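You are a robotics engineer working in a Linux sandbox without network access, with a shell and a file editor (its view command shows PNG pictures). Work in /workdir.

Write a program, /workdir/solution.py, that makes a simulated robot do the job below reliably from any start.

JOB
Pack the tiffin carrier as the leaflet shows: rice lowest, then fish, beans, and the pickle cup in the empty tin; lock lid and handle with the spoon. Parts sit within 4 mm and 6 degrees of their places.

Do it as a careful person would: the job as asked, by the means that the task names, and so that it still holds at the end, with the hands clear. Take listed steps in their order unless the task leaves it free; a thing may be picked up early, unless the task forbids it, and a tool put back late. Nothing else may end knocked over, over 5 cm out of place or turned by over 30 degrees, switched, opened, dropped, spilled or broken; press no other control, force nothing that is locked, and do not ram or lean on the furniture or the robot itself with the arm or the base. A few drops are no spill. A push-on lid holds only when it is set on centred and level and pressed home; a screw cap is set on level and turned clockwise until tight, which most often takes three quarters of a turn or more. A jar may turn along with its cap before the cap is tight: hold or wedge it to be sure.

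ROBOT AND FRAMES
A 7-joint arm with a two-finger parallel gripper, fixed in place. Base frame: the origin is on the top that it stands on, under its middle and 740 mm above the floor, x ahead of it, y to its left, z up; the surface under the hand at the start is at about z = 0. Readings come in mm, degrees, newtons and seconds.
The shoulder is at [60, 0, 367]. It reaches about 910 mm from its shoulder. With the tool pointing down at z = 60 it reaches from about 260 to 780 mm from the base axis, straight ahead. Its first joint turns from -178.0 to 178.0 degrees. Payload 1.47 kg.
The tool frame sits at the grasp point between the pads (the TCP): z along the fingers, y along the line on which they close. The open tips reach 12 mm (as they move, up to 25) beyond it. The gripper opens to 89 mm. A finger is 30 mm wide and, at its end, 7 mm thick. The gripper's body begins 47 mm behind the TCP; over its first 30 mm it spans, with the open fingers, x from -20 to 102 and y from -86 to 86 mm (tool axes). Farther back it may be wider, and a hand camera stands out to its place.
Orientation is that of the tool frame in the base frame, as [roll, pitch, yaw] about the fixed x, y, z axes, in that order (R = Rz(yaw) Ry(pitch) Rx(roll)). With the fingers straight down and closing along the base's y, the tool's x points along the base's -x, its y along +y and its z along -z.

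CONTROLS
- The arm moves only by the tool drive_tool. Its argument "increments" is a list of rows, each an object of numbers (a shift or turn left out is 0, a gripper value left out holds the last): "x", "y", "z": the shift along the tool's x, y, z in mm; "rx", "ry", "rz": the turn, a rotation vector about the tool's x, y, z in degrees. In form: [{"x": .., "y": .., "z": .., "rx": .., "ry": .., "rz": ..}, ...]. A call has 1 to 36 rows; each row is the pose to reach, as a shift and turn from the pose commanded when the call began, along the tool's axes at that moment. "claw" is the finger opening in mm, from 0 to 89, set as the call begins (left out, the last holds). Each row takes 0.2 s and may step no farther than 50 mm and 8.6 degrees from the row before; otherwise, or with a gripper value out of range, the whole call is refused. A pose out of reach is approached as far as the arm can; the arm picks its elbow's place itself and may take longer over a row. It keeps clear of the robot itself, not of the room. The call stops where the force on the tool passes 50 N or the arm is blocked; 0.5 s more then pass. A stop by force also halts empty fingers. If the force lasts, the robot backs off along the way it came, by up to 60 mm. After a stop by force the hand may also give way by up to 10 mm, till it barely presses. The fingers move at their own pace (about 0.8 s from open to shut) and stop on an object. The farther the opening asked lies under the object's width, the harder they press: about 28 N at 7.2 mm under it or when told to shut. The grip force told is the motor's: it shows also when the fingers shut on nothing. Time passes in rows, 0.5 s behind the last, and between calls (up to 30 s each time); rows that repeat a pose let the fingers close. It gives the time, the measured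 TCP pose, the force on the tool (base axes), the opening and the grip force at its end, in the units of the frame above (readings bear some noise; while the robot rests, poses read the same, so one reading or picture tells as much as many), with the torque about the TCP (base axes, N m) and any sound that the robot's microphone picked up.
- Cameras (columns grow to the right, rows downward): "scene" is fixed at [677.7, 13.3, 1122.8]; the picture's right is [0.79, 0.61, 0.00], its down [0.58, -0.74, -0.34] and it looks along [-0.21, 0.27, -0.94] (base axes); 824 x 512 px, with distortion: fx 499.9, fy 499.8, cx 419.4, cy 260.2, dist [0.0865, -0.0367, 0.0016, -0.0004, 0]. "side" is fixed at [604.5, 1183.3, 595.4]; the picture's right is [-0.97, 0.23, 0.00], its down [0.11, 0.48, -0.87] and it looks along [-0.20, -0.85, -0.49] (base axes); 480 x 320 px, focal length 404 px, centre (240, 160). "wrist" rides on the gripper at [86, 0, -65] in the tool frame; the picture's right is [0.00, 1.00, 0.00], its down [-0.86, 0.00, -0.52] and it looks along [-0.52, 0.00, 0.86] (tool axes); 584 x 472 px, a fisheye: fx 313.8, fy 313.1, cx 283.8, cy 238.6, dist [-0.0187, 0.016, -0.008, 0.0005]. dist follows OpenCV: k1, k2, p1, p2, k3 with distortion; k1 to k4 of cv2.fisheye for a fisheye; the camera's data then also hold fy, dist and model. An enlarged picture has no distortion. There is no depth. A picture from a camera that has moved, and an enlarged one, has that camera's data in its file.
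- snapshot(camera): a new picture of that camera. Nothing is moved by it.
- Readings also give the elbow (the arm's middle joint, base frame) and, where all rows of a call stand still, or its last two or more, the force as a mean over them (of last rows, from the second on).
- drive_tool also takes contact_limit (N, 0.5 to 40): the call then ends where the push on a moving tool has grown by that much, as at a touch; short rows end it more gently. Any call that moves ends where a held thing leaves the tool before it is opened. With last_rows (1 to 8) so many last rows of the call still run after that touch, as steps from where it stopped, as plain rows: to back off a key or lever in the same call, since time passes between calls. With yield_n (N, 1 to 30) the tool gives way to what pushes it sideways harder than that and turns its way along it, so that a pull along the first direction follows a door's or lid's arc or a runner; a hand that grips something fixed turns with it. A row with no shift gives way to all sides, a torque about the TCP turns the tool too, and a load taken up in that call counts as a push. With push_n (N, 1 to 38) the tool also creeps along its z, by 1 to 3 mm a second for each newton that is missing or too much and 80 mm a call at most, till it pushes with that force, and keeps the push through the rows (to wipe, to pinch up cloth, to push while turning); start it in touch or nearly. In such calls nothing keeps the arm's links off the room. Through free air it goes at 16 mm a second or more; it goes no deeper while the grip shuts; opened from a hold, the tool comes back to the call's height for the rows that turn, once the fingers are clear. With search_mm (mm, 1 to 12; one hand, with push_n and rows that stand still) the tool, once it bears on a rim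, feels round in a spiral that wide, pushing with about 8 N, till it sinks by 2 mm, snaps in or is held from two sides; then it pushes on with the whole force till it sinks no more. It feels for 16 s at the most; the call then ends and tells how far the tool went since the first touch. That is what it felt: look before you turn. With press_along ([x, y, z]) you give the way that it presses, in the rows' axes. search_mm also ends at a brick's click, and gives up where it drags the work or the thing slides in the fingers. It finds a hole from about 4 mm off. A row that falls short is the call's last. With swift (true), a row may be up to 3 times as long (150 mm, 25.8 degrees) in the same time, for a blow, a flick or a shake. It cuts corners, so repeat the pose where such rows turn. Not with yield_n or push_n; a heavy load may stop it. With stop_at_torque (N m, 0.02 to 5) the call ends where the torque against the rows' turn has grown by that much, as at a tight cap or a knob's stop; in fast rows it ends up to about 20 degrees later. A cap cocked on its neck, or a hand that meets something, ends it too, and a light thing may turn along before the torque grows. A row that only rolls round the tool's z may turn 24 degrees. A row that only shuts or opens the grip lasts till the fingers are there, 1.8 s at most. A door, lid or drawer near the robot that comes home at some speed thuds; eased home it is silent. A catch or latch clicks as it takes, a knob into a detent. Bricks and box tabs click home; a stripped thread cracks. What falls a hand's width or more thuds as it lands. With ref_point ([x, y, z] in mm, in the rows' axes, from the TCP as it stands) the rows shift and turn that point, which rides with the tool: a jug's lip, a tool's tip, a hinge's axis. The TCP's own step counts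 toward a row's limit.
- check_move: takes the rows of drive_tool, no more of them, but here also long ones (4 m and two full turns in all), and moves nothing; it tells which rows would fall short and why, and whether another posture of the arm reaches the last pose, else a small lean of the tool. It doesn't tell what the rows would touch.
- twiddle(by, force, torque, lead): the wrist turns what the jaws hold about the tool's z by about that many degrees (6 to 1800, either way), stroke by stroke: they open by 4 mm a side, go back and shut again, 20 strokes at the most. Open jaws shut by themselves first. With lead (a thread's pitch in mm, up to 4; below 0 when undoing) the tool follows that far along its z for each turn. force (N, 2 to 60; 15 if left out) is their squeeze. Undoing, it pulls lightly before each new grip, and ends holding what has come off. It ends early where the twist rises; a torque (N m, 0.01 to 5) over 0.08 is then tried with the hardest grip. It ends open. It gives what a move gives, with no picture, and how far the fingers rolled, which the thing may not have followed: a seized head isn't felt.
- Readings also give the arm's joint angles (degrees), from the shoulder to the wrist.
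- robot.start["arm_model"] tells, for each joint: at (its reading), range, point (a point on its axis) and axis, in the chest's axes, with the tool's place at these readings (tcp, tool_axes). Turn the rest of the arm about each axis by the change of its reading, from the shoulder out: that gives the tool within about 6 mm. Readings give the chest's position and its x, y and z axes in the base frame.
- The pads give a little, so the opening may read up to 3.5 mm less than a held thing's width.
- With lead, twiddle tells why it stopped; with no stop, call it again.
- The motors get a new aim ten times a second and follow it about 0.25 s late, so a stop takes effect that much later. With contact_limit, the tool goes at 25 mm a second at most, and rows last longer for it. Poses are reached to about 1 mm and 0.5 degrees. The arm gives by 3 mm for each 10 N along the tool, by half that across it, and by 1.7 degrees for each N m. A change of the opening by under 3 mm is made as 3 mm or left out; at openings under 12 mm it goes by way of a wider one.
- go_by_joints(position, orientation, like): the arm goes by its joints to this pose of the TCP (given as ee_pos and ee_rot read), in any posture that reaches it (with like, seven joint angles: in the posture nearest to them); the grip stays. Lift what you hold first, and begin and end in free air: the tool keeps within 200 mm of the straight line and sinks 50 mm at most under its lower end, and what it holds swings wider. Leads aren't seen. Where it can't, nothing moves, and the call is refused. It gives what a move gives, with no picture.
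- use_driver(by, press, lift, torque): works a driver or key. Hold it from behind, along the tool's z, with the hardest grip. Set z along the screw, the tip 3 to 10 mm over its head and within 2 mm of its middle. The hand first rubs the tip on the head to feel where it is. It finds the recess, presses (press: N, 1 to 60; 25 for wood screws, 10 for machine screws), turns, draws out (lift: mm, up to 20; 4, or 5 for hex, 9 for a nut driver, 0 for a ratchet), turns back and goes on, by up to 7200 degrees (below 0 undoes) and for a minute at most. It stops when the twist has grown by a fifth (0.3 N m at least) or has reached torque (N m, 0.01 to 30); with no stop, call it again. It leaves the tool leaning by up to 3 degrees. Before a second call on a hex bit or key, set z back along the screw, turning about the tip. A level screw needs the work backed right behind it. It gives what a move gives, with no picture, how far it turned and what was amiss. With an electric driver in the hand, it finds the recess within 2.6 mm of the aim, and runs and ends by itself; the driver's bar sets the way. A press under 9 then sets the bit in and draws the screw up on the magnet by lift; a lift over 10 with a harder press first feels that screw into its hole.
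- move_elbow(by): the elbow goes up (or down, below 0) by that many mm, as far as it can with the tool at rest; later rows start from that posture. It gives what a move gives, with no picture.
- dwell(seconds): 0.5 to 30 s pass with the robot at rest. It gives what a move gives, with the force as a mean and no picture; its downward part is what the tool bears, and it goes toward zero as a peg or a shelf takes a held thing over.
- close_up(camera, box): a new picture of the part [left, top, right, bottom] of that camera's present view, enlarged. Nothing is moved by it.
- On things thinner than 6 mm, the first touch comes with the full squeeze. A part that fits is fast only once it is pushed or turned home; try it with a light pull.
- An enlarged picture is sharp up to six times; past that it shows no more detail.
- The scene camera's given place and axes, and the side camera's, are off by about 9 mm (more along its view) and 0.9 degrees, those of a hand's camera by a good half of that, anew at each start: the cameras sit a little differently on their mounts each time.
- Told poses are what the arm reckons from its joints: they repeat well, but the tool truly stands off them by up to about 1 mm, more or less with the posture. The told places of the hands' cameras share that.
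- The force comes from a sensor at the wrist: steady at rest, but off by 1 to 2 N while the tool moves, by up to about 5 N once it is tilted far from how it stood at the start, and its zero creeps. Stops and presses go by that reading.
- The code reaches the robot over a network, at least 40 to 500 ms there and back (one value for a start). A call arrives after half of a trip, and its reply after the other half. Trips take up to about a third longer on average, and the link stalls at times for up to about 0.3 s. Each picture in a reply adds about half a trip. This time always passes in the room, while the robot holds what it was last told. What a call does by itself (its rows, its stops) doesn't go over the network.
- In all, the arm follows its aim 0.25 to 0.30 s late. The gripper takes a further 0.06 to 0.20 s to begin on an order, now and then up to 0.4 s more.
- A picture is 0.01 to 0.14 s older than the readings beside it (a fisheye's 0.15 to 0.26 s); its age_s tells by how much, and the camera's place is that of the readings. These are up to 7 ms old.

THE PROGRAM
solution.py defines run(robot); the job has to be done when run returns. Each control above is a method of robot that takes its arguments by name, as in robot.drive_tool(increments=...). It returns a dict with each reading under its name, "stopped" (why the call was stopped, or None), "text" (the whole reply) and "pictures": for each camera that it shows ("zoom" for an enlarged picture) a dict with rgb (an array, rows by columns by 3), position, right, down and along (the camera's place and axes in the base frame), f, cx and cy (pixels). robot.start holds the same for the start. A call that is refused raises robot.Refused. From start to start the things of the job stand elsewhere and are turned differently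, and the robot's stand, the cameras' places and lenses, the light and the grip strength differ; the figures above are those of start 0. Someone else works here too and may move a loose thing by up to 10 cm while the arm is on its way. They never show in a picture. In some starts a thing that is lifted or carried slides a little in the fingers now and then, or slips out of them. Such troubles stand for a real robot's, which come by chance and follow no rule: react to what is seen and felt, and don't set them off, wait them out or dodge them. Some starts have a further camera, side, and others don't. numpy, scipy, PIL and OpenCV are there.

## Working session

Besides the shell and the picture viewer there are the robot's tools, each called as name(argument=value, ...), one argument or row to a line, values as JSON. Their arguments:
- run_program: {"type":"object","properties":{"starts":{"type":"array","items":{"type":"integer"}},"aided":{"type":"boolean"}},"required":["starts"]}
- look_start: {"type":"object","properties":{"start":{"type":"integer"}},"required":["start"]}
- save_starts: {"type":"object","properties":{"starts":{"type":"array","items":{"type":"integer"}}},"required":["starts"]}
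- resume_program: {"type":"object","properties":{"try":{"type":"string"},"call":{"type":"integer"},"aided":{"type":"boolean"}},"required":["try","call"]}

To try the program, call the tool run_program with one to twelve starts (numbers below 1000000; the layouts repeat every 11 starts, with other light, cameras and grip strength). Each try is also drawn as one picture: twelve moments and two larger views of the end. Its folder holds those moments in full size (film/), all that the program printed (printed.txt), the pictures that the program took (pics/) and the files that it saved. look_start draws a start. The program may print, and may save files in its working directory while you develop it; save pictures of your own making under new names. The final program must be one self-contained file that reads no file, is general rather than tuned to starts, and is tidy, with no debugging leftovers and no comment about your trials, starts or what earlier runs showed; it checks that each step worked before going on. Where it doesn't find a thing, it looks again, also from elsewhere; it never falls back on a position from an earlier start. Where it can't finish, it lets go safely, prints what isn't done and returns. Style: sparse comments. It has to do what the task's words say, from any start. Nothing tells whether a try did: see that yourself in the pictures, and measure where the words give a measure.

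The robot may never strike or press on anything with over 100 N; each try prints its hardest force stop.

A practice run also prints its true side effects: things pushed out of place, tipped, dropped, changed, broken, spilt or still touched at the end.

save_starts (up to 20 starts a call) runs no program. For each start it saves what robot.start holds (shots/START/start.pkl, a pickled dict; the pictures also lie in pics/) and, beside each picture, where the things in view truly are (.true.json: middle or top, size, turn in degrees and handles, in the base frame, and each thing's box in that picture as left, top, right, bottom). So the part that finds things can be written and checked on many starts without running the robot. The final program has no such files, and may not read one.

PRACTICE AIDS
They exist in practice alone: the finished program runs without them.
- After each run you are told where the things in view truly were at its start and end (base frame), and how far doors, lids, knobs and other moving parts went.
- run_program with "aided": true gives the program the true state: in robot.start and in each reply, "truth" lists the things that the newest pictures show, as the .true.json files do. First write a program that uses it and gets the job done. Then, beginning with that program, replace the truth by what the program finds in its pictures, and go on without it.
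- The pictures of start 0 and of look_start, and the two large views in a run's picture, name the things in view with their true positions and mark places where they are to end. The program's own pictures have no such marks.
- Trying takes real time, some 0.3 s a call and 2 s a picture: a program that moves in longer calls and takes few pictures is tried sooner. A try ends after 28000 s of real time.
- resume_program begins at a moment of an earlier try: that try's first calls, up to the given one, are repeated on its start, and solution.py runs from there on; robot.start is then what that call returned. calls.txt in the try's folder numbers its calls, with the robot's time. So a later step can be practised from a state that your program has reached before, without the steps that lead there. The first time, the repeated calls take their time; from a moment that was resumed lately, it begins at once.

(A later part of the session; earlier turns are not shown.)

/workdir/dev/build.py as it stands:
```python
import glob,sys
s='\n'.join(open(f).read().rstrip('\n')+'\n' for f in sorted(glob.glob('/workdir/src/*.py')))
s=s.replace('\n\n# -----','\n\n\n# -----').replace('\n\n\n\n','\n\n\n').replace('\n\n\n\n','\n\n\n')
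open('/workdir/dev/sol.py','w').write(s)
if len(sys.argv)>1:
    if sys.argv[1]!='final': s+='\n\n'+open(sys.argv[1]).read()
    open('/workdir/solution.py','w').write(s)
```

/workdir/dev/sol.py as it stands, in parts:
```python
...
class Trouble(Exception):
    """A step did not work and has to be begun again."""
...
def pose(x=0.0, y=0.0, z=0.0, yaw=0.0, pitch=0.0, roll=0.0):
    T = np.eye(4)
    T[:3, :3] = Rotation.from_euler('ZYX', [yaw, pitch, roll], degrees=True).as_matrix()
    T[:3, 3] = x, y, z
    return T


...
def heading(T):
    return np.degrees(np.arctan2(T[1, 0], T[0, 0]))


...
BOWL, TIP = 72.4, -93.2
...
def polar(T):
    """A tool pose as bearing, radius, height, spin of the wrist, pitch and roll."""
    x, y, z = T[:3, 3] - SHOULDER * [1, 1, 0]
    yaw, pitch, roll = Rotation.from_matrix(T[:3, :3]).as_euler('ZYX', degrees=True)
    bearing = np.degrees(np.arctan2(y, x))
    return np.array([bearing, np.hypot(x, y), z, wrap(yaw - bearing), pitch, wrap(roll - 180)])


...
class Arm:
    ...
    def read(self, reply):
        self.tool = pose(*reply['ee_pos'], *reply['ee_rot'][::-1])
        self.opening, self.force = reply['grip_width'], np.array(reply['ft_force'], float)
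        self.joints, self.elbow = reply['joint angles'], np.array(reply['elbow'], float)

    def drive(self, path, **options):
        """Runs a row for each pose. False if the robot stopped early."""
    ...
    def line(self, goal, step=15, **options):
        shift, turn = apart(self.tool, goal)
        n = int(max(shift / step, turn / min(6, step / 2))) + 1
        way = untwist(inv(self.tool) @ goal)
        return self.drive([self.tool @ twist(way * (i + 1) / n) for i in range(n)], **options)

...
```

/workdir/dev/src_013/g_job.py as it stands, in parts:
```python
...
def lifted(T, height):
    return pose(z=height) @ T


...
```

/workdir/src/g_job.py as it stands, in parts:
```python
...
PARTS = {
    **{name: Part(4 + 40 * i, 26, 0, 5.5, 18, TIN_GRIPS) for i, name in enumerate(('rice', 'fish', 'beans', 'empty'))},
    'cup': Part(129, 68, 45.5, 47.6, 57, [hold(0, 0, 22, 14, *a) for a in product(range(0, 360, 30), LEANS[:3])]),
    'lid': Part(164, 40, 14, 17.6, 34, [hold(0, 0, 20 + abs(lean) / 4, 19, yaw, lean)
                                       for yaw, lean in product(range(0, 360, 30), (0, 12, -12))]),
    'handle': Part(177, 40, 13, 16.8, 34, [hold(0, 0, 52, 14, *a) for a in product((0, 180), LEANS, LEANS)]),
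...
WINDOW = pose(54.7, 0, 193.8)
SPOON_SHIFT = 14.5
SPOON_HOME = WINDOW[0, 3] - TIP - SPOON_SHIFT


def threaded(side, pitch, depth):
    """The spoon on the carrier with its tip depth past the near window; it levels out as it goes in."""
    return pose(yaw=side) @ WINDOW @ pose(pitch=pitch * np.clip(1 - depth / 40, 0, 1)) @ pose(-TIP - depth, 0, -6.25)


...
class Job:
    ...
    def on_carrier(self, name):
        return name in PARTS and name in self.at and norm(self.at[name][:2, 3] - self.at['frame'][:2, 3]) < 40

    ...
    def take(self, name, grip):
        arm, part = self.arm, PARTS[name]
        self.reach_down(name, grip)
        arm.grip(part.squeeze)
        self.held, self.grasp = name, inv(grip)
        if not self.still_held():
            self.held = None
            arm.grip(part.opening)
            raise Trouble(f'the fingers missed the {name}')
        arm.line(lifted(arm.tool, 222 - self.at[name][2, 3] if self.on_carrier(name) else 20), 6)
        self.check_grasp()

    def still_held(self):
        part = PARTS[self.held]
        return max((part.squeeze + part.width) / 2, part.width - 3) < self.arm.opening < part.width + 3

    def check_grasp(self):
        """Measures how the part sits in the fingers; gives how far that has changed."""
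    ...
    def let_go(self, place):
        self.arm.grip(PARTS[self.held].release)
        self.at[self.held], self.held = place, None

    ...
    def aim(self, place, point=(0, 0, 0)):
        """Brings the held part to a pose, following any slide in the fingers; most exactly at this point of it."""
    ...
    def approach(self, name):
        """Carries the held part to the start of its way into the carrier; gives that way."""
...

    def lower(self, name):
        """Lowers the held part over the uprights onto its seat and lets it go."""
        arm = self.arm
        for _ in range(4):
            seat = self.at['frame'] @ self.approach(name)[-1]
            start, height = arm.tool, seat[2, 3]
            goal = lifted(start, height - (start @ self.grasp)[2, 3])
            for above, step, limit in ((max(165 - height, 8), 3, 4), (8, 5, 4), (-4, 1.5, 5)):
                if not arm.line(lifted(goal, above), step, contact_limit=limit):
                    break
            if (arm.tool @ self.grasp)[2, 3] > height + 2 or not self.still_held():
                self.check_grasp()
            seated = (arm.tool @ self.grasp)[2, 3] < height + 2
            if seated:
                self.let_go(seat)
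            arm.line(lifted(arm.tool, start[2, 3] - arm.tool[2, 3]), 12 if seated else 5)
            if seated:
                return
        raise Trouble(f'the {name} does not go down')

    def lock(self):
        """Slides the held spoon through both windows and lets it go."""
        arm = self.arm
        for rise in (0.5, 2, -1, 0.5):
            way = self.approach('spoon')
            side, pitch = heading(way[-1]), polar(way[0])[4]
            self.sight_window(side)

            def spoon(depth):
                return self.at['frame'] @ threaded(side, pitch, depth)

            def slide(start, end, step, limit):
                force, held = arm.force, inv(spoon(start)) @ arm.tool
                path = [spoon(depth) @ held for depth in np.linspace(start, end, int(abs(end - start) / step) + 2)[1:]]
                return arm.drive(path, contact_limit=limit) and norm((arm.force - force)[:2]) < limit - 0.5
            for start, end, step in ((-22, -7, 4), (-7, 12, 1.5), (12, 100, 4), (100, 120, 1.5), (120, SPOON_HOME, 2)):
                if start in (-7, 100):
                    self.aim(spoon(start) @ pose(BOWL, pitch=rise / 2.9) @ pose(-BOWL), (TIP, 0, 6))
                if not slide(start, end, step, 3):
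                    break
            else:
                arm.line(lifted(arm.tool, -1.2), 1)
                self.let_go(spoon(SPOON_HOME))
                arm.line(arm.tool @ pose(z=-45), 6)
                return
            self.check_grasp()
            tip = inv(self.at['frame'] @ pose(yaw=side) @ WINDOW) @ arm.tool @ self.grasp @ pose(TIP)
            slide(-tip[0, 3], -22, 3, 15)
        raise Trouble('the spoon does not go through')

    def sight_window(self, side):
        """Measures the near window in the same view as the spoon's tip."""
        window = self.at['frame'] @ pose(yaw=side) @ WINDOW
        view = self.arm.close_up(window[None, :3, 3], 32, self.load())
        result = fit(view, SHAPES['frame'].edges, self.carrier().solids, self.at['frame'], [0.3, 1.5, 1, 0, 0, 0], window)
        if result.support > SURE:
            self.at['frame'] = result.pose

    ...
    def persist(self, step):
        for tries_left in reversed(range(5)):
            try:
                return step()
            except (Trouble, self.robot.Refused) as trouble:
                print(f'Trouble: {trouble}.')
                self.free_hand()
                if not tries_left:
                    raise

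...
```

```bash
cd /workdir; for s in 4 6 7; do echo == $s; sed -n '/take spoon/,$p' runs/015_start$s/log.txt | cut -c1-250; done
```

```text
== 4
[318 831] take spoon polar [-58.3 510.9  34.6   4.5  -0.2  -0. ] grip [ 72.4   0.   21.    0.    0.  180. ]
[321 842] measure spoon v148 0.82 [ 285.7 -375.4   13.8  -53.8    0.1   -0.1] ([287.0, -376.0], 15.0, -54.0, 0)
[328 854] grasp spoon v149 0.76 d=2.2 off [0.4 0.4 0.6 0.1 0.5 0. ] at [ 286.1 -375.6   33.6  -53.9   -0.3   -0.1] ([287.0, -376.0], 35.0, -54.0, 0) F [-0.2  0.  -0.7] w 29.6
[330 862] measure frame v150 0.67 [ 488.8 -240.7   -0.3  140. ] ([489.0, -241.0], 0.0, 140.0, 0)
[331 862] grasp spoon v151 0.78 d=0.6 off [ 0.2  0.3  0.3 -0.   0.8  0. ] at [ 462.9 -129.8  264.7  -40.    -0.2   -0. ] ([464.0, -130.0], 266.0, -40.0, 0) F [-0.2 -0.4 -0.3] w 29.6
[336 874] grasp spoon v152 0.69 d=0.9 off [ 0.1  0.7  0.5 -0.   1.1  0.1] at [ 616.1 -349.1  216.7  -39.7  -15.2   -0. ] ([616.0, -349.0], 194.0, -40.0, 15) F [ 0.2 -0.2 -0.6] w 29.6
[340 879] window v153 0.18 [ 488.8 -240.7    0.   140. ] polar [-32.7 720.3 257.   -6.9 -14.1   0. ]
[345 886] grasp spoon v154 0.70 d=1.6 off [-0.   0.5  0.4 -0.   1.6  0. ] at [ 606.  -340.   213.3  -39.9  -15.4    0.1] ([606.0, -340.0], 190.0, -40.0, 15) F [ 0.1 -0.1 -0.7] w 29.6
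[349 891] grasp spoon v155 0.72 d=0.3 off [-0.3  0.5  0.4 -0.   1.7 -0. ] at [ 605.7 -338.5  214.2  -40.4  -14.5   -0. ] ([606.0, -338.0], 192.0, -41.0, 14) F [ 0.   0.1 -0.1] w 29.6
[358 910] grasp spoon v156 0.72 d=2.2 off [-0.3  0.8  0.7 -0.1  2.4  0. ] at [ 526.4 -271.6  187.   -40.3   -0.8   -0.2] ([528.0, -272.0], 187.0, -40.0, 1) F [-0.1 -0.3 -0.8] w 29.6
[362 915] grasp spoon v157 0.70 d=0.5 off [-0.6  0.4  0.5 -0.   2.6 -0. ] at [ 525.7 -271.2  187.6  -39.8   -0.5   -0.1] ([527.0, -272.0], 188.0, -40.0, 1) F [-0.4 -0.3 -0.3] w 29.6
[367 926]   ! drive_tool stopped in row 8: the force on the tool changed by as much as was asked; the commanded pose now lies on the row's line, as far along as the tool got [] [558.0, -297.5, 210.5] F [0.2, -0.1, -0.9] w 29.6 q [-22.  30. -11.  96. 
[368 926] grasp spoon v158 0.74 d=3.3 off [-0.6  0.7  0.3 -0.   3.8  0. ] at [ 501.9 -251.7  187.1  -39.8   -1.7   -0.1] ([503.0, -252.0], 185.0, -40.0, 2) F [ 0.2 -0.1 -0.9] w 29.6
[372 946] measure frame v159 0.68 [ 488.8 -241.    -0.1  139.9] ([489.0, -241.0], 0.0, 140.0, 0)
[373 946] grasp spoon v160 0.82 d=1.1 off [-0.4  0.3  0.4 -0.1  3.4  0. ] at [ 462.3 -128.1  294.9  -40.     0.2    0.1] ([464.0, -129.0], 296.0, -40.0, 0) F [-0.1  0.1 -0.7] w 29.6
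[378 957] grasp spoon v161 0.70 d=1.3 off [-0.9  0.6  0.3 -0.   3.9  0.1] at [ 616.9 -349.   216.4  -40.2  -15.6   -0.1] ([618.0, -349.0], 193.0, -40.0, 16) F [ 0.   0.1 -0.4] w 29.6
[382 963] grasp spoon v162 0.73 d=0.2 off [-0.9  0.8  0.3 -0.1  3.9  0. ] at [ 618.  -348.9  217.4  -40.2  -15.     0. ] ([618.0, -349.0], 194.0, -40.0, 15) F [ 0.1  0.  -0.4] w 29.6
[384 965] window v163 0.37 [ 488.8 -241.     0.   139.9] polar [-32.8 721.8 257.   -7.4 -11.1   0.1]
[389 972] grasp spoon v164 0.73 d=1.7 off [-0.7  0.7  0.3 -0.   4.4  0.1] at [ 607.3 -339.2  213.6  -40.4  -14.9   -0. ] ([608.0, -339.0], 191.0, -41.0, 15) F [ 0.2  0.3 -0.4] w 29.6
[393 977] grasp spoon v165 0.73 d=1.1 off [-1.   0.9  0.6 -0.1  4.7  0.1] at [ 606.2 -338.6  213.8  -40.5  -14.6    0.2] ([607.0, -338.0], 192.0, -41.0, 15) F [-0.1 -0.2 -0.3] w 29.6
[397 984]   ! drive_tool stopped in row 6: the force on the tool changed by as much as was asked; the commanded pose now lies on the row's line, as far along as the tool got [] [651.7, -378.5, 254.3] F [0.5, -0.5, -0.5] w 29.6 q [-25.  44. -11.  69. 
[398 984] grasp spoon v166 0.74 d=1.0 off [-0.7  0.7  0.6 -0.   5.   0.1] at [ 601.9 -336.6  214.5  -40.6  -15.     0.2] ([602.0, -336.0], 191.0, -41.0, 15) F [ 0.5 -0.5 -0.5] w 29.6
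[401 994] measure frame v167 0.67 [ 488.8 -241.1   -0.3  139.9] ([489.0, -241.0], 0.0, 140.0, 0)
[402 994] grasp spoon v168 0.83 d=1.4 off [-1.   0.6  0.7 -0.   5.5  0.1] at [ 461.7 -128.   294.6  -40.1   -0.2   -0.1] ([463.0, -128.0], 295.0, -40.0, 0) F [-0.2  0.3 -0.2] w 29.6
[407 1005] grasp spoon v169 0.72 d=1.4 off [-1.1  0.5  0.9 -0.   5.9  0.1] at [ 617.6 -349.1  216.8  -40.4  -15.6    0.1] ([618.0, -349.0], 193.0, -41.0, 16) F [-0.3 -0.3 -0.2] w 29.6
[411 1011] grasp spoon v170 0.73 d=0.7 off [-1.5  0.4  0.4 -0.   6.2  0. ] at [ 616.7 -348.8  217.9  -39.8  -15.5   -0.1] ([617.0, -349.0], 194.0, -40.0, 16) F [ 0.  -0.4 -0.1] w 29.6
[415 1016] window v171 0.53 [ 488.4 -241.6   -0.3  139.9] polar [-32.7 722.8 257.7  -7.1  -9.3  -0.1]
[420 1022] grasp spoon v172 0.72 d=1.7 off [-1.3  0.7  0.7 -0.1  6.6  0. ] at [ 605.5 -341.3  212.2  -39.8  -15.9   -0.1] ([606.0, -341.0], 188.0, -40.0, 16) F [ 0.2 -0.2 -0.4] w 29.6
[424 1028] grasp spoon v173 0.73 d=0.5 off [-1.5  0.7  0.6 -0.   6.8  0.1] at [ 605.4 -341.   212.5  -39.9  -15.5    0. ] ([606.0, -341.0], 189.0, -40.0, 16) F [-0.2  0.  -0.7] w 29.6
[432 1045] grasp spoon v174 0.72 d=2.2 off [-1.5  0.7  0.9 -0.1  7.5  0.1] at [ 525.1 -272.3  185.6  -40.    -1.    -0.5] ([527.0, -273.0], 185.0, -40.0, 1) F [-0.1  0.1 -0.5] w 29.6
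[436 1050] grasp spoon v175 0.70 d=0.7 off [-1.7  0.3  0.4 -0.1  7.7  0.1] at [ 525.9 -272.2  187.3  -40.2   -0.5    0. ] ([527.0, -273.0], 187.0, -40.0, 1) F [-0.2  0.  -0.3] w 29.6
[442 1063] let go spoon [-14.7  -0.1 186.7 179.9  -0.5   0. ] F [-0.1 -0.1 -0.3] q [-24.  34. -10.  90.   7.  64.   4.]
[446 1072] measure frame v176 0.67 [ 488.3 -241.    -0.2  139.9] ([489.0, -241.0], 0.0, 140.0, 0)
[447 1072] seat v177 0.76 [ 1.5 -0.8  0.  -0.   0.1 -0.2]
[447 1072] The carrier is packed and locked.
[447 1072] real time 1657
== 6
[307 840] take spoon polar [ -0.9 536.1  34.6  55.7   7.9  -0.3] grip [ 74.3   0.   20.9   0.    8.  180. ]
[310 855]    move_elbow [ 24.  41. -24. 106.  14.  41. -62.]
[311 855] measure spoon v124 0.79 [552.3 -68.5  13.1  54.9   0.   -0. ] ([553.0, -68.0], 15.0, 55.0, 0)
[318 868] grasp spoon v125 0.75 d=1.4 off [-0.5 -0.   0.4 -0.1  0.2  0.4] at [551.1 -69.3  33.   54.4   0.1   0.2] ([552.0, -68.0], 35.0, 55.0, 0) F [-1.  -0.5  0.1] w 29.6
[320 879] measure frame v126 0.64 [469.3  59.8  -0.1 156.1] ([469.0, 60.0], 0.0, -24.0, 0)
[321 879] grasp spoon v127 0.69 d=2.1 off [-1.  -0.3  0.8 -0.2  0.8  0.3] at [326.5  46.  293.6 -23.8  -0.7  -0. ] ([327.0, 45.0], 294.0, -24.0, 1) F [-0.8 -0.5  0.1] w 29.6
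[326 892] grasp spoon v128 0.77 d=1.4 off [-1.2 -0.2  0.9 -0.1  1.2  0.3] at [624.3  -8.9 185.9 -23.9  -0.7  -0.1] ([626.0, -11.0], 187.0, -24.0, 1) F [-0.8 -0.5  0. ] w 29.6
[330 898] grasp spoon v129 0.77 d=0.6 off [-1.2 -0.2  0.8 -0.2  1.5  0.3] at [624.2  -9.2 186.7 -23.8  -0.6  -0. ] ([626.0, -11.0], 188.0, -24.0, 1) F [-0.8 -0.3 -0.1] w 29.6
[333 903] window v130 0.70 [469.8  60.8  -2.  156.1] polar [ -3.6 635.  209.9 -19.9   8.9   0.2]
[338 910] grasp spoon v131 0.76 d=1.4 off [-1.5 -0.2  0.6 -0.2  2.   0.3] at [611.5  -1.6 185.3 -24.4  -0.1   0. ] ([613.0, -3.0], 187.0, -24.0, 0) F [-0.7 -0.6  0. ] w 29.6
[342 916] grasp spoon v132 0.77 d=0.9 off [-1.5 -0.   0.9 -0.2  2.2  0.3] at [612.3  -2.1 185.  -23.9   0.1   0.1] ([613.0, -4.0], 187.0, -24.0, 0) F [-1.  -0.4 -0.3] w 29.6
[351 937] grasp spoon v133 0.71 d=2.5 off [-1.4 -0.1  1.  -0.2  3.   0.3] at [513.8  41.2 185.2 -23.9  -0.4   0.2] ([515.0, 40.0], 187.0, -24.0, 0) F [-0.8 -0.7 -0.1] w 29.6
[355 943] grasp spoon v134 0.71 d=1.0 off [-1.3 -0.2  0.1 -0.2  3.3  0.3] at [514.8  41.8 185.7 -23.9  -0.3   0.2] ([515.0, 40.0], 187.0, -24.0, 0) F [-0.8 -0.6 -0.3] w 29.6
[361 958] let go spoon [-14.6   0.4 187.5 180.    0.2  -0.2] F [-1.1 -0.7 -0.1] q [ 32.  24. -34. 109.  20.  63.  11.]
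[365 970]    move_elbow [ 20. -22. -25. 137.   5.  59. -75.]
[366 970] measure frame v135 0.64 [469.5  60.4   0.1 155.9] ([469.0, 60.0], 0.0, -24.0, 0)
[367 970] seat v136 0.77 [ 0.9 -0.4  0.   0.   0.2  0.1]
[367 970] The carrier is packed and locked.
[367 970] real time 1435
== 7
[310 740] take spoon polar [ 44.8 441.4  34.1  32.8  14.9  -0.2] grip [ 76.    0.   20.5   0.   15.  180. ]
[313 754]    move_elbow [ 65.  32. -17. 120.   3.  43. -30.]
[314 754] measure spoon v122 0.86 [357.2 236.   14.2  77.7   0.2  -0.1] ([356.0, 237.0], 15.0, 77.0, 0)
[321 766] grasp spoon v123 0.82 d=0.9 off [-0.1  0.4  0.3 -0.  -0.1 -0.2] at [357.5 235.8  34.1  77.7   0.   -0.1] ([357.0, 237.0], 35.0, 77.0, 0) F [-0.3 -0.1 -1.6] w 29.4
[323 775] measure frame v124 0.63 [244.4 305.6  -0.3   0.2] ([243.0, 305.0], 0.0, -180.0, 0)
[324 775] grasp spoon v125 0.76 d=16.1 off [-1.1  0.1  0.6 -0.1  5.4 -0.2] at [149.4 374.4 288.    0.2  -5.6   0.1] ([149.0, 375.0], 281.0, 0.0, 5) F [-0.7 -0.2 -1.3] w 29.4
[329 786] grasp spoon v126 0.82 d=0.4 off [-1.1 -0.1  0.5 -0.1  5.5 -0.2] at [413.5 305.6 188.2   0.5   0.    0.3] ([415.0, 306.0], 189.0, 0.0, 0) F [-0.4  0.1 -1.1] w 29.4
[333 792] window v127 0.65 [244.4 304.4  -0.9   0.2] polar [ 35.4 529.6 208.5 -35.   20.5   0.4]
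[338 798] grasp spoon v128 0.82 d=1.3 off [-1.5 -0.1  0.4 -0.1  6.  -0.2] at [399.4 305.4 186.2   0.   -0.3  -0.3] ([401.0, 306.0], 186.0, 0.0, 0) F [-0.3 -0.7 -1.2] w 29.4
[342 803] grasp spoon v129 0.83 d=0.9 off [-1.7 -0.3  0.5 -0.1  6.3 -0.2] at [398.8 304.6 186.5   0.    0.   -0. ] ([400.0, 305.0], 187.0, 0.0, 0) F [-0.5 -0.4 -1.1] w 29.4
[349 819] grasp spoon v130 0.67 d=2.6 off [-1.4 -0.2 -0.2 -0.   7.3 -0.2] at [293.4 304.6 185.8   0.   -1.    0. ] ([294.0, 305.0], 186.0, 0.0, 1) F [-0.5 -0.2 -1.2] w 29.4
[353 825] grasp spoon v131 0.71 d=1.0 off [-1.4  0.1  0.5  0.   7.4 -0.2] at [292.  304.  186.2   0.   -0.1   0.1] ([293.0, 305.0], 187.0, 0.0, 0) F [-0.3 -0.6 -1.2] w 29.4
[359 838] let go spoon [ 14.5  -0.5 186.8  -0.2  -0.1   0.1] F [-0.8 -0.5 -0.7] q [ 62.  12. -22. 123.  21.  65.  28.]
[363 847] measure frame v132 0.59 [244.9 305.3   0.2   0.1] ([243.0, 305.0], 0.0, -180.0, 0)
[364 847] seat v133 0.75 [ 0.8 -1.3  0.   0.1 -0.1 -0.2]
[364 847] The carrier is packed and locked.
[364 847] real time 1245
```

```bash
cd /workdir; cp -r src dev/src_015; python3 - <<'E'
p='src/g_job.py'; s=open(p).read()
s=s.replace("SPOON_SHIFT = 14.5\nSPOON_HOME = WINDOW[0, 3] - TIP - SPOON_SHIFT\n","SPOON_SHIFT = 13.5\nSPOON_HOME = WINDOW[0, 3] - TIP - SPOON_SHIFT + 0.5\n")
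s=s.replace("""        arm.line(lifted(arm.tool, 222 - self.at[name][2, 3] if self.on_carrier(name) else 20), 6)
        self.check_grasp()
""","""        if not self.on_carrier(name):
            arm.line(lifted(arm.tool, 20), 6)
        elif name != 'spoon':
            arm.line(lifted(arm.tool, 222 - self.at[name][2, 3]), 6)
        self.check_grasp()
""")
a=s.index("    def lower(self, name):"); b=s.index("    def sight_window(self, side):")
s=s[:a]+'''    def lower(self, name):
        """Lowers the held part over the uprights onto its seat and lets it go."""
        arm = self.arm
        for _ in range(4):
            seat = self.at['frame'] @ self.approach(name)[-1]
            start, height = arm.tool, seat[2, 3]
            goal = lifted(start, height - (start @ self.grasp)[2, 3])
            try:
                for above, step, limit in ((max(165 - height, 8), 3, 4), (8, 5, 4), (-4, 1.5, 5)):
                    if not arm.line(lifted(goal, above), step, contact_limit=limit):
                        break
                if (arm.tool @ self.grasp)[2, 3] > height + 2 or not self.still_held():
                    self.check_grasp()
                if (arm.tool @ self.grasp)[2, 3] < height + 2:
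                    return self.let_go(seat)
            finally:
                arm.line(lifted(arm.tool, start[2, 3] - arm.tool[2, 3]), 5 if self.held else 12)
        raise Trouble(f'the {name} does not go down')

    def slide(self, side, pitch, depth, step, limit):
        """Moves the held spoon along its way through the windows; False if it meets something."""
        arm, frame, force = self.arm, self.at['frame'], self.arm.force
        start = -(inv(frame @ pose(yaw=side) @ WINDOW) @ arm.tool @ self.grasp @ pose(TIP, 0, 6.25))[0, 3]
        held = inv(frame @ threaded(side, pitch, start)) @ arm.tool
        depths = np.linspace(start, depth, int(abs(depth - start) / step) + 2)[1:]
        return (arm.drive([frame @ threaded(side, pitch, d) @ held for d in depths], contact_limit=limit)
                and norm((arm.force - force)[:2]) < limit - 0.5)

    def thread(self):
        """Brings the held spoon's tip through both windows."""
        for rise in (0.5, -1, 2, 0.5):
            way = self.approach('spoon')
            side, pitch = heading(way[-1]), polar(way[0])[4]
            self.sight_window(side)
            with suppress(Trouble):
                for before, through in ((-7, 12), (100, 120)):
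                    if not self.slide(side, pitch, before, 4, 3):
                        break
                    raised = pose(BOWL, pitch=rise / 2.9) @ pose(-BOWL)
                    self.aim(self.at['frame'] @ threaded(side, pitch, before) @ raised, (TIP, 0, 6))
                    if not self.slide(side, pitch, through, 1.5, 3):
                        break
                else:
                    return
            if not self.still_held():
                raise Trouble('the spoon slipped out')
            self.slide(side, pitch, -22, 3, 15)
        raise Trouble('the spoon does not go through')

    def lock(self):
        """Pushes the held spoon home in the windows and lets it go."""
        arm = self.arm
        if not self.on_carrier('spoon'):
            self.thread()
        side = 180 * round(heading(inv(self.at['frame']) @ arm.tool @ self.grasp) / 180)
        self.slide(side, 0, SPOON_HOME, 2, 5)
        arm.line(lifted(arm.tool, np.clip(PARTS['spoon'].seat + 1 - (arm.tool @ self.grasp @ pose(BOWL))[2, 3], -2, 0)), 1)
        self.let_go(arm.tool @ self.grasp)
        arm.line(arm.tool @ pose(z=-45), 6)

'''+s[b:]
s=s.replace("reversed(range(5))","reversed(range(8))")
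open(p,'w').write(s)
E
grep -n "def threaded" -A3 src/g_job.py
```

```text
36:def threaded(side, pitch, depth):
37-    """The spoon on the carrier with its tip depth past the near window; it levels out as it goes in."""
38-    return pose(yaw=side) @ WINDOW @ pose(pitch=pitch * np.clip(1 - depth / 40, 0, 1)) @ pose(-TIP - depth, 0, -6.25)
39-
```

```bash
cd /workdir; python3 - <<'E'
p='src/g_job.py'; s=open(p).read()
s=s.replace("""        if not self.on_carrier(name):
            arm.line(lifted(arm.tool, 20), 6)
        elif name != 'spoon':
            arm.line(lifted(arm.tool, 222 - self.at[name][2, 3]), 6)
        self.check_grasp()
""","""        if not (name == 'spoon' and self.on_carrier(name)):
            arm.line(lifted(arm.tool, 222 - self.at[name][2, 3] if self.on_carrier(name) else 20), 6)
            self.check_grasp()
""")
s=s.replace("""        arm.line(lifted(arm.tool, np.clip(PARTS['spoon'].seat + 1 - (arm.tool @ self.grasp @ pose(BOWL))[2, 3], -2, 0)), 1)
""","""        arm.line(lifted(arm.tool, -1.2), 1)
""")
open(p,'w').write(s)
E
python3 dev/build.py dev/dbg.py; python3 -c "import ast;ast.parse(open('solution.py').read())"
```

```text
(no output)
```

run_program(
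  starts=[0,1,2,3,5,8,9,15],
  aided=true,
)

```text
start 0: the program ran to its end; ended at 827 s after 364 calls; force stops 0; side effects: none; picture: runs/016_start0/film.png
truly, at the start (base frame, mm): carrier frame middle [347.0, 258.0, 106.0], turned -38.0 degrees; rice tin middle [556.0, 8.0, 23.0], turned 59.0 degrees; chilli fish tin middle [497.0, 540.0, 23.0], turned -136.0 degrees; bean tin middle [283.0, 82.0, 23.0], turned 65.0 degrees; empty tin middle [268.0, 480.0, 23.0], turned -59.0 degrees; pickle cup middle [407.0, 66.0, 15.0], turned -23.0 degrees; carrier lid middle [266.0, -117.0, 13.0], turned 79.0 degrees; carrying handle middle [263.0, 713.0, 30.0], turned 42.0 degrees; locking spoon middle [519.0, 228.0, 19.0], turned 80.0 degrees; spoon rest middle [517.0, 216.0, 10.0], turned 80.0 degrees
truly, at the end (base frame, mm): carrier frame middle [347.0, 258.0, 106.0], turned -38.0 degrees; rice tin middle [347.0, 259.0, 27.0], turned -38.0 degrees; chilli fish tin middle [348.0, 258.0, 67.0], turned 142.0 degrees; bean tin middle [348.0, 258.0, 107.0], turned -38.0 degrees; empty tin middle [347.0, 258.0, 147.0], turned 142.0 degrees; pickle cup middle [345.0, 258.0, 144.0], turned -15.0 degrees; carrier lid middle [347.0, 257.0, 177.0], turned 142.0 degrees; carrying handle middle [347.0, 258.0, 207.0], turned -38.0 degrees; locking spoon middle [357.0, 249.0, 190.0], turned -38.0 degrees; leaflet middle [63.0, 481.0, 133.0], turned 87.0 degrees; spoon rest middle [517.0, 216.0, 10.0], turned 79.0 degrees
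Trouble: the arm was stopped.
The carrier is packed and locked.

start 1: the program ran to its end; ended at 1835 s after 629 calls; force stops 0; side effects: tiffin spoon on the floor; picture: runs/016_start1/film.png
truly, at the start (base frame, mm): carrier frame middle [442.0, -19.0, 106.0], turned -41.0 degrees; rice tin middle [382.0, -203.0, 23.0], turned 146.0 degrees; chilli fish tin middle [682.0, 58.0, 23.0], turned 20.0 degrees; bean tin middle [259.0, -111.0, 23.0], turned 49.0 degrees; empty tin middle [532.0, 160.0, 23.0], turned -66.0 degrees; pickle cup middle [318.0, -296.0, 15.0], turned -68.0 degrees; carrier lid middle [151.0, -312.0, 13.0], turned -131.0 degrees; carrying handle middle [676.0, 308.0, 30.0], turned -178.0 degrees; locking spoon middle [557.0, -99.0, 19.0], turned 53.0 degrees; spoon rest middle [549.0, -109.0, 10.0], turned 53.0 degrees
truly, at the end (base frame, mm): carrier frame middle [442.0, -19.0, 106.0], turned -41.0 degrees; rice tin middle [443.0, -19.0, 27.0], turned 138.0 degrees; chilli fish tin middle [442.0, -18.0, 67.0], turned -41.0 degrees; bean tin middle [442.0, -19.0, 107.0], turned -41.0 degrees; empty tin middle [442.0, -19.0, 147.0], turned -41.0 degrees; pickle cup middle [438.0, -19.0, 144.0], turned -21.0 degrees; carrier lid middle [442.0, -19.0, 177.0], turned -41.0 degrees; carrying handle middle [442.0, -18.0, 207.0], turned 139.0 degrees; locking spoon middle [1251.0, -543.0, -738.0], turned 115.0 degrees; spoon rest middle [549.0, -109.0, 10.0], turned 53.0 degrees
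Trouble: the arm was stopped.
Trouble: the arm was stopped.
Trouble: the spoon is out of reach.
Trouble: the spoon is not to be seen.
Trouble: the spoon is not to be seen.
Trouble: the spoon is not to be seen.
Trouble: the spoon is not to be seen.
Trouble: the place is out of reach.
Trouble: the place is out of reach.
Not done (the place is out of reach): spoon

start 2: the program ran to its end; ended at 766 s after 334 calls; force stops 0; side effects: none; picture: runs/016_start2/film.png
truly, at the start (base frame, mm): carrier frame middle [423.0, 133.0, 106.0], turned -64.0 degrees; rice tin middle [403.0, -111.0, 23.0], turned 32.0 degrees; chilli fish tin middle [750.0, 219.0, 23.0], turned 69.0 degrees; bean tin middle [240.0, 75.0, 23.0], turned 47.0 degrees; empty tin middle [586.0, 258.0, 23.0], turned -128.0 degrees; pickle cup middle [295.0, -322.0, 15.0], turned -143.0 degrees; carrier lid middle [227.0, -198.0, 13.0], turned 15.0 degrees; carrying handle middle [661.0, 400.0, 30.0], turned 55.0 degrees; locking spoon middle [558.0, -8.0, 19.0], turned 38.0 degrees; spoon rest middle [548.0, -16.0, 10.0], turned 38.0 degrees; leaflet middle [377.0, 462.0, 133.0], turned 51.0 degrees
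truly, at the end (base frame, mm): carrier frame middle [424.0, 134.0, 106.0], turned -65.0 degrees; rice tin middle [424.0, 135.0, 27.0], turned -65.0 degrees; chilli fish tin middle [425.0, 135.0, 67.0], turned -65.0 degrees; bean tin middle [424.0, 135.0, 107.0], turned -64.0 degrees; empty tin middle [424.0, 135.0, 147.0], turned 115.0 degrees; pickle cup middle [425.0, 133.0, 144.0], turned -117.0 degrees; carrier lid middle [424.0, 135.0, 177.0], turned 115.0 degrees; carrying handle middle [424.0, 135.0, 207.0], turned -65.0 degrees; locking spoon middle [430.0, 121.0, 190.0], turned -65.0 degrees; leaflet middle [377.0, 462.0, 133.0], turned 51.0 degrees; spoon rest middle [548.0, -16.0, 10.0], turned 38.0 degrees
The carrier is packed and locked.

start 3: the program ran to its end; ended at 805 s after 330 calls; force stops 0; side effects: none; picture: runs/016_start3/film.png
truly, at the start (base frame, mm): carrier frame middle [432.0, 105.0, 106.0], turned 41.0 degrees; rice tin middle [385.0, -80.0, 23.0], turned -101.0 degrees; chilli fish tin middle [703.0, 281.0, 23.0], turned -151.0 degrees; bean tin middle [236.0, 54.0, 23.0], turned 48.0 degrees; empty tin middle [512.0, 220.0, 23.0], turned -40.0 degrees; pickle cup middle [349.0, -281.0, 15.0], turned 140.0 degrees; carrier lid middle [181.0, -150.0, 13.0], turned 91.0 degrees; carrying handle middle [553.0, 407.0, 30.0], turned -81.0 degrees; locking spoon middle [617.0, 8.0, 19.0], turned 43.0 degrees; leaflet middle [315.0, 430.0, 133.0], turned 42.0 degrees
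truly, at the end (base frame, mm): carrier frame middle [432.0, 105.0, 106.0], turned 41.0 degrees; rice tin middle [433.0, 105.0, 27.0], turned 40.0 degrees; chilli fish tin middle [432.0, 105.0, 67.0], turned -139.0 degrees; bean tin middle [432.0, 104.0, 107.0], turned 41.0 degrees; empty tin middle [433.0, 104.0, 147.0], turned 40.0 degrees; pickle cup middle [433.0, 105.0, 144.0], turned -179.0 degrees; carrier lid middle [433.0, 105.0, 177.0], turned -139.0 degrees; carrying handle middle [432.0, 103.0, 207.0], turned -139.0 degrees; locking spoon middle [443.0, 115.0, 190.0], turned 41.0 degrees; spoon rest middle [608.0, -1.0, 10.0], turned 43.0 degrees
The carrier is packed and locked.

start 5: the program ran to its end; ended at 888 s after 381 calls; force stops 0; side effects: none; picture: runs/016_start5/film.png
truly, at the start (base frame, mm): carrier frame middle [354.0, 261.0, 106.0], turned -111.0 degrees; rice tin middle [453.0, 60.0, 23.0], turned -164.0 degrees; chilli fish tin middle [453.0, 456.0, 23.0], turned -156.0 degrees; bean tin middle [274.0, 75.0, 23.0], turned -93.0 degrees; empty tin middle [251.0, 471.0, 23.0], turned 166.0 degrees; pickle cup middle [506.0, -92.0, 15.0], turned 167.0 degrees; carrier lid middle [239.0, -129.0, 13.0], turned 92.0 degrees; carrying handle middle [442.0, 650.0, 30.0], turned -69.0 degrees; locking spoon middle [485.0, 264.0, 19.0], turned 83.0 degrees; leaflet middle [16.0, 477.0, 133.0], turned 88.0 degrees
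truly, at the end (base frame, mm): carrier frame middle [355.0, 261.0, 106.0], turned -111.0 degrees; rice tin middle [355.0, 262.0, 27.0], turned -111.0 degrees; chilli fish tin middle [355.0, 260.0, 67.0], turned -111.0 degrees; bean tin middle [356.0, 261.0, 107.0], turned 70.0 degrees; empty tin middle [355.0, 261.0, 147.0], turned -110.0 degrees; pickle cup middle [353.0, 261.0, 144.0], turned -153.0 degrees; carrier lid middle [354.0, 261.0, 177.0], turned -111.0 degrees; carrying handle middle [355.0, 261.0, 207.0], turned -110.0 degrees; locking spoon middle [360.0, 274.0, 190.0], turned 69.0 degrees; spoon rest middle [483.0, 252.0, 10.0], turned 83.0 degrees
Trouble: the cup slipped out.
The carrier is packed and locked.

start 8: the program ran to its end; ended at 1491 s after 479 calls; force stops 0; side effects: none; picture: runs/016_start8/film.png
truly, at the start (base frame, mm): carrier frame middle [481.0, -152.0, 106.0], turned -64.0 degrees; rice tin middle [264.0, -346.0, 23.0], turned 150.0 degrees; chilli fish tin middle [616.0, -299.0, 23.0], turned 179.0 degrees; bean tin middle [283.0, -178.0, 23.0], turned 10.0 degrees; empty tin middle [658.0, -127.0, 23.0], turned -15.0 degrees; pickle cup middle [97.0, -410.0, 15.0], turned -9.0 degrees; carrier lid middle [56.0, -308.0, 13.0], turned -3.0 degrees; carrying handle middle [808.0, -288.0, 30.0], turned 155.0 degrees; locking spoon middle [522.0, -415.0, 19.0], turned -12.0 degrees; leaflet middle [620.0, 97.0, 133.0], turned 13.0 degrees
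truly, at the end (base frame, mm): carrier frame middle [481.0, -152.0, 106.0], turned -64.0 degrees; rice tin middle [481.0, -152.0, 27.0], turned 116.0 degrees; chilli fish tin middle [481.0, -151.0, 67.0], turned 116.0 degrees; bean tin middle [482.0, -151.0, 107.0], turned -64.0 degrees; empty tin middle [481.0, -151.0, 147.0], turned -64.0 degrees; pickle cup middle [359.0, -179.0, 24.0], turned 112.0 degrees; carrier lid middle [56.0, -308.0, 13.0], turned -3.0 degrees; carrying handle middle [808.0, -288.0, 30.0], turned 155.0 degrees; locking spoon middle [522.0, -415.0, 19.0], turned -12.0 degrees; spoon rest middle [510.0, -412.0, 10.0], turned -12.0 degrees
Trouble: the arm was stopped.
Trouble: the cup is not to be seen.
Trouble: the cup is not to be seen.
Trouble: the cup is not to be seen.
Trouble: the cup is not to be seen.
Trouble: the cup is not to be seen.
Trouble: the cup is not to be seen.
Trouble: the cup is not to be seen.
Not done (the cup is not to be seen): cup, lid, handle, spoon

start 9: the program ran to its end; ended at 772 s after 346 calls; force stops 0; side effects: none; picture: runs/016_start9/film.png
truly, at the start (base frame, mm): carrier frame middle [442.0, 45.0, 106.0], turned -35.0 degrees; rice tin middle [336.0, -207.0, 23.0], turned -33.0 degrees; chilli fish tin middle [670.0, 80.0, 23.0], turned -151.0 degrees; bean tin middle [294.0, -34.0, 23.0], turned -128.0 degrees; empty tin middle [565.0, 172.0, 23.0], turned 39.0 degrees; pickle cup middle [304.0, -380.0, 15.0], turned 86.0 degrees; carrier lid middle [164.0, -337.0, 13.0], turned 84.0 degrees; carrying handle middle [771.0, 171.0, 30.0], turned 118.0 degrees; locking spoon middle [522.0, -75.0, 19.0], turned 42.0 degrees; spoon rest middle [513.0, -83.0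, 10.0], turned 42.0 degrees
truly, at the end (base frame, mm): carrier frame middle [442.0, 45.0, 106.0], turned -35.0 degrees; rice tin middle [443.0, 45.0, 27.0], turned -35.0 degrees; chilli fish tin middle [442.0, 45.0, 67.0], turned 146.0 degrees; bean tin middle [442.0, 45.0, 107.0], turned -34.0 degrees; empty tin middle [443.0, 45.0, 147.0], turned -35.0 degrees; pickle cup middle [442.0, 45.0, 144.0], turned 141.0 degrees; carrier lid middle [443.0, 44.0, 177.0], turned 145.0 degrees; carrying handle middle [443.0, 46.0, 207.0], turned 145.0 degrees; locking spoon middle [454.0, 38.0, 190.0], turned -35.0 degrees; spoon rest middle [513.0, -83.0, 10.0], turned 42.0 degrees; leaflet middle [328.0, 330.0, 133.0], turned 44.0 degrees
Trouble: the beans has moved.
The carrier is packed and locked.

start 15: the program ran to its end; ended at 837 s after 362 calls; force stops 0; side effects: none; picture: runs/016_start15/film.png
truly, at the start (base frame, mm): carrier frame middle [489.0, -241.0, 106.0], turned 140.0 degrees; rice tin middle [183.0, -179.0, 23.0], turned 141.0 degrees; chilli fish tin middle [705.0, -524.0, 23.0], turned -131.0 degrees; bean tin middle [410.0, -92.0, 23.0], turned 140.0 degrees; empty tin middle [629.0, -368.0, 23.0], turned 158.0 degrees; pickle cup middle [358.0, -270.0, 15.0], turned 119.0 degrees; carrier lid middle [257.0, 84.0, 13.0], turned -44.0 degrees; carrying handle middle [493.0, -460.0, 30.0], turned 20.0 degrees; locking spoon middle [287.0, -376.0, 19.0], turned -54.0 degrees; spoon rest middle [280.0, -366.0, 10.0], turned -54.0 degrees
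truly, at the end (base frame, mm): carrier frame middle [489.0, -241.0, 106.0], turned 139.0 degrees; rice tin middle [489.0, -241.0, 27.0], turned 140.0 degrees; chilli fish tin middle [489.0, -242.0, 67.0], turned -40.0 degrees; bean tin middle [489.0, -241.0, 107.0], turned 141.0 degrees; empty tin middle [489.0, -242.0, 147.0], turned 138.0 degrees; pickle cup middle [488.0, -240.0, 144.0], turned -162.0 degrees; carrier lid middle [488.0, -242.0, 177.0], turned -41.0 degrees; carrying handle middle [489.0, -242.0, 207.0], turned -41.0 degrees; locking spoon middle [498.0, -251.0, 190.0], turned -41.0 degrees; spoon rest middle [279.0, -366.0, 10.0], turned -54.0 degrees; leaflet middle [786.0, -114.0, 133.0], turned -35.0 degrees
The carrier is packed and locked.
```

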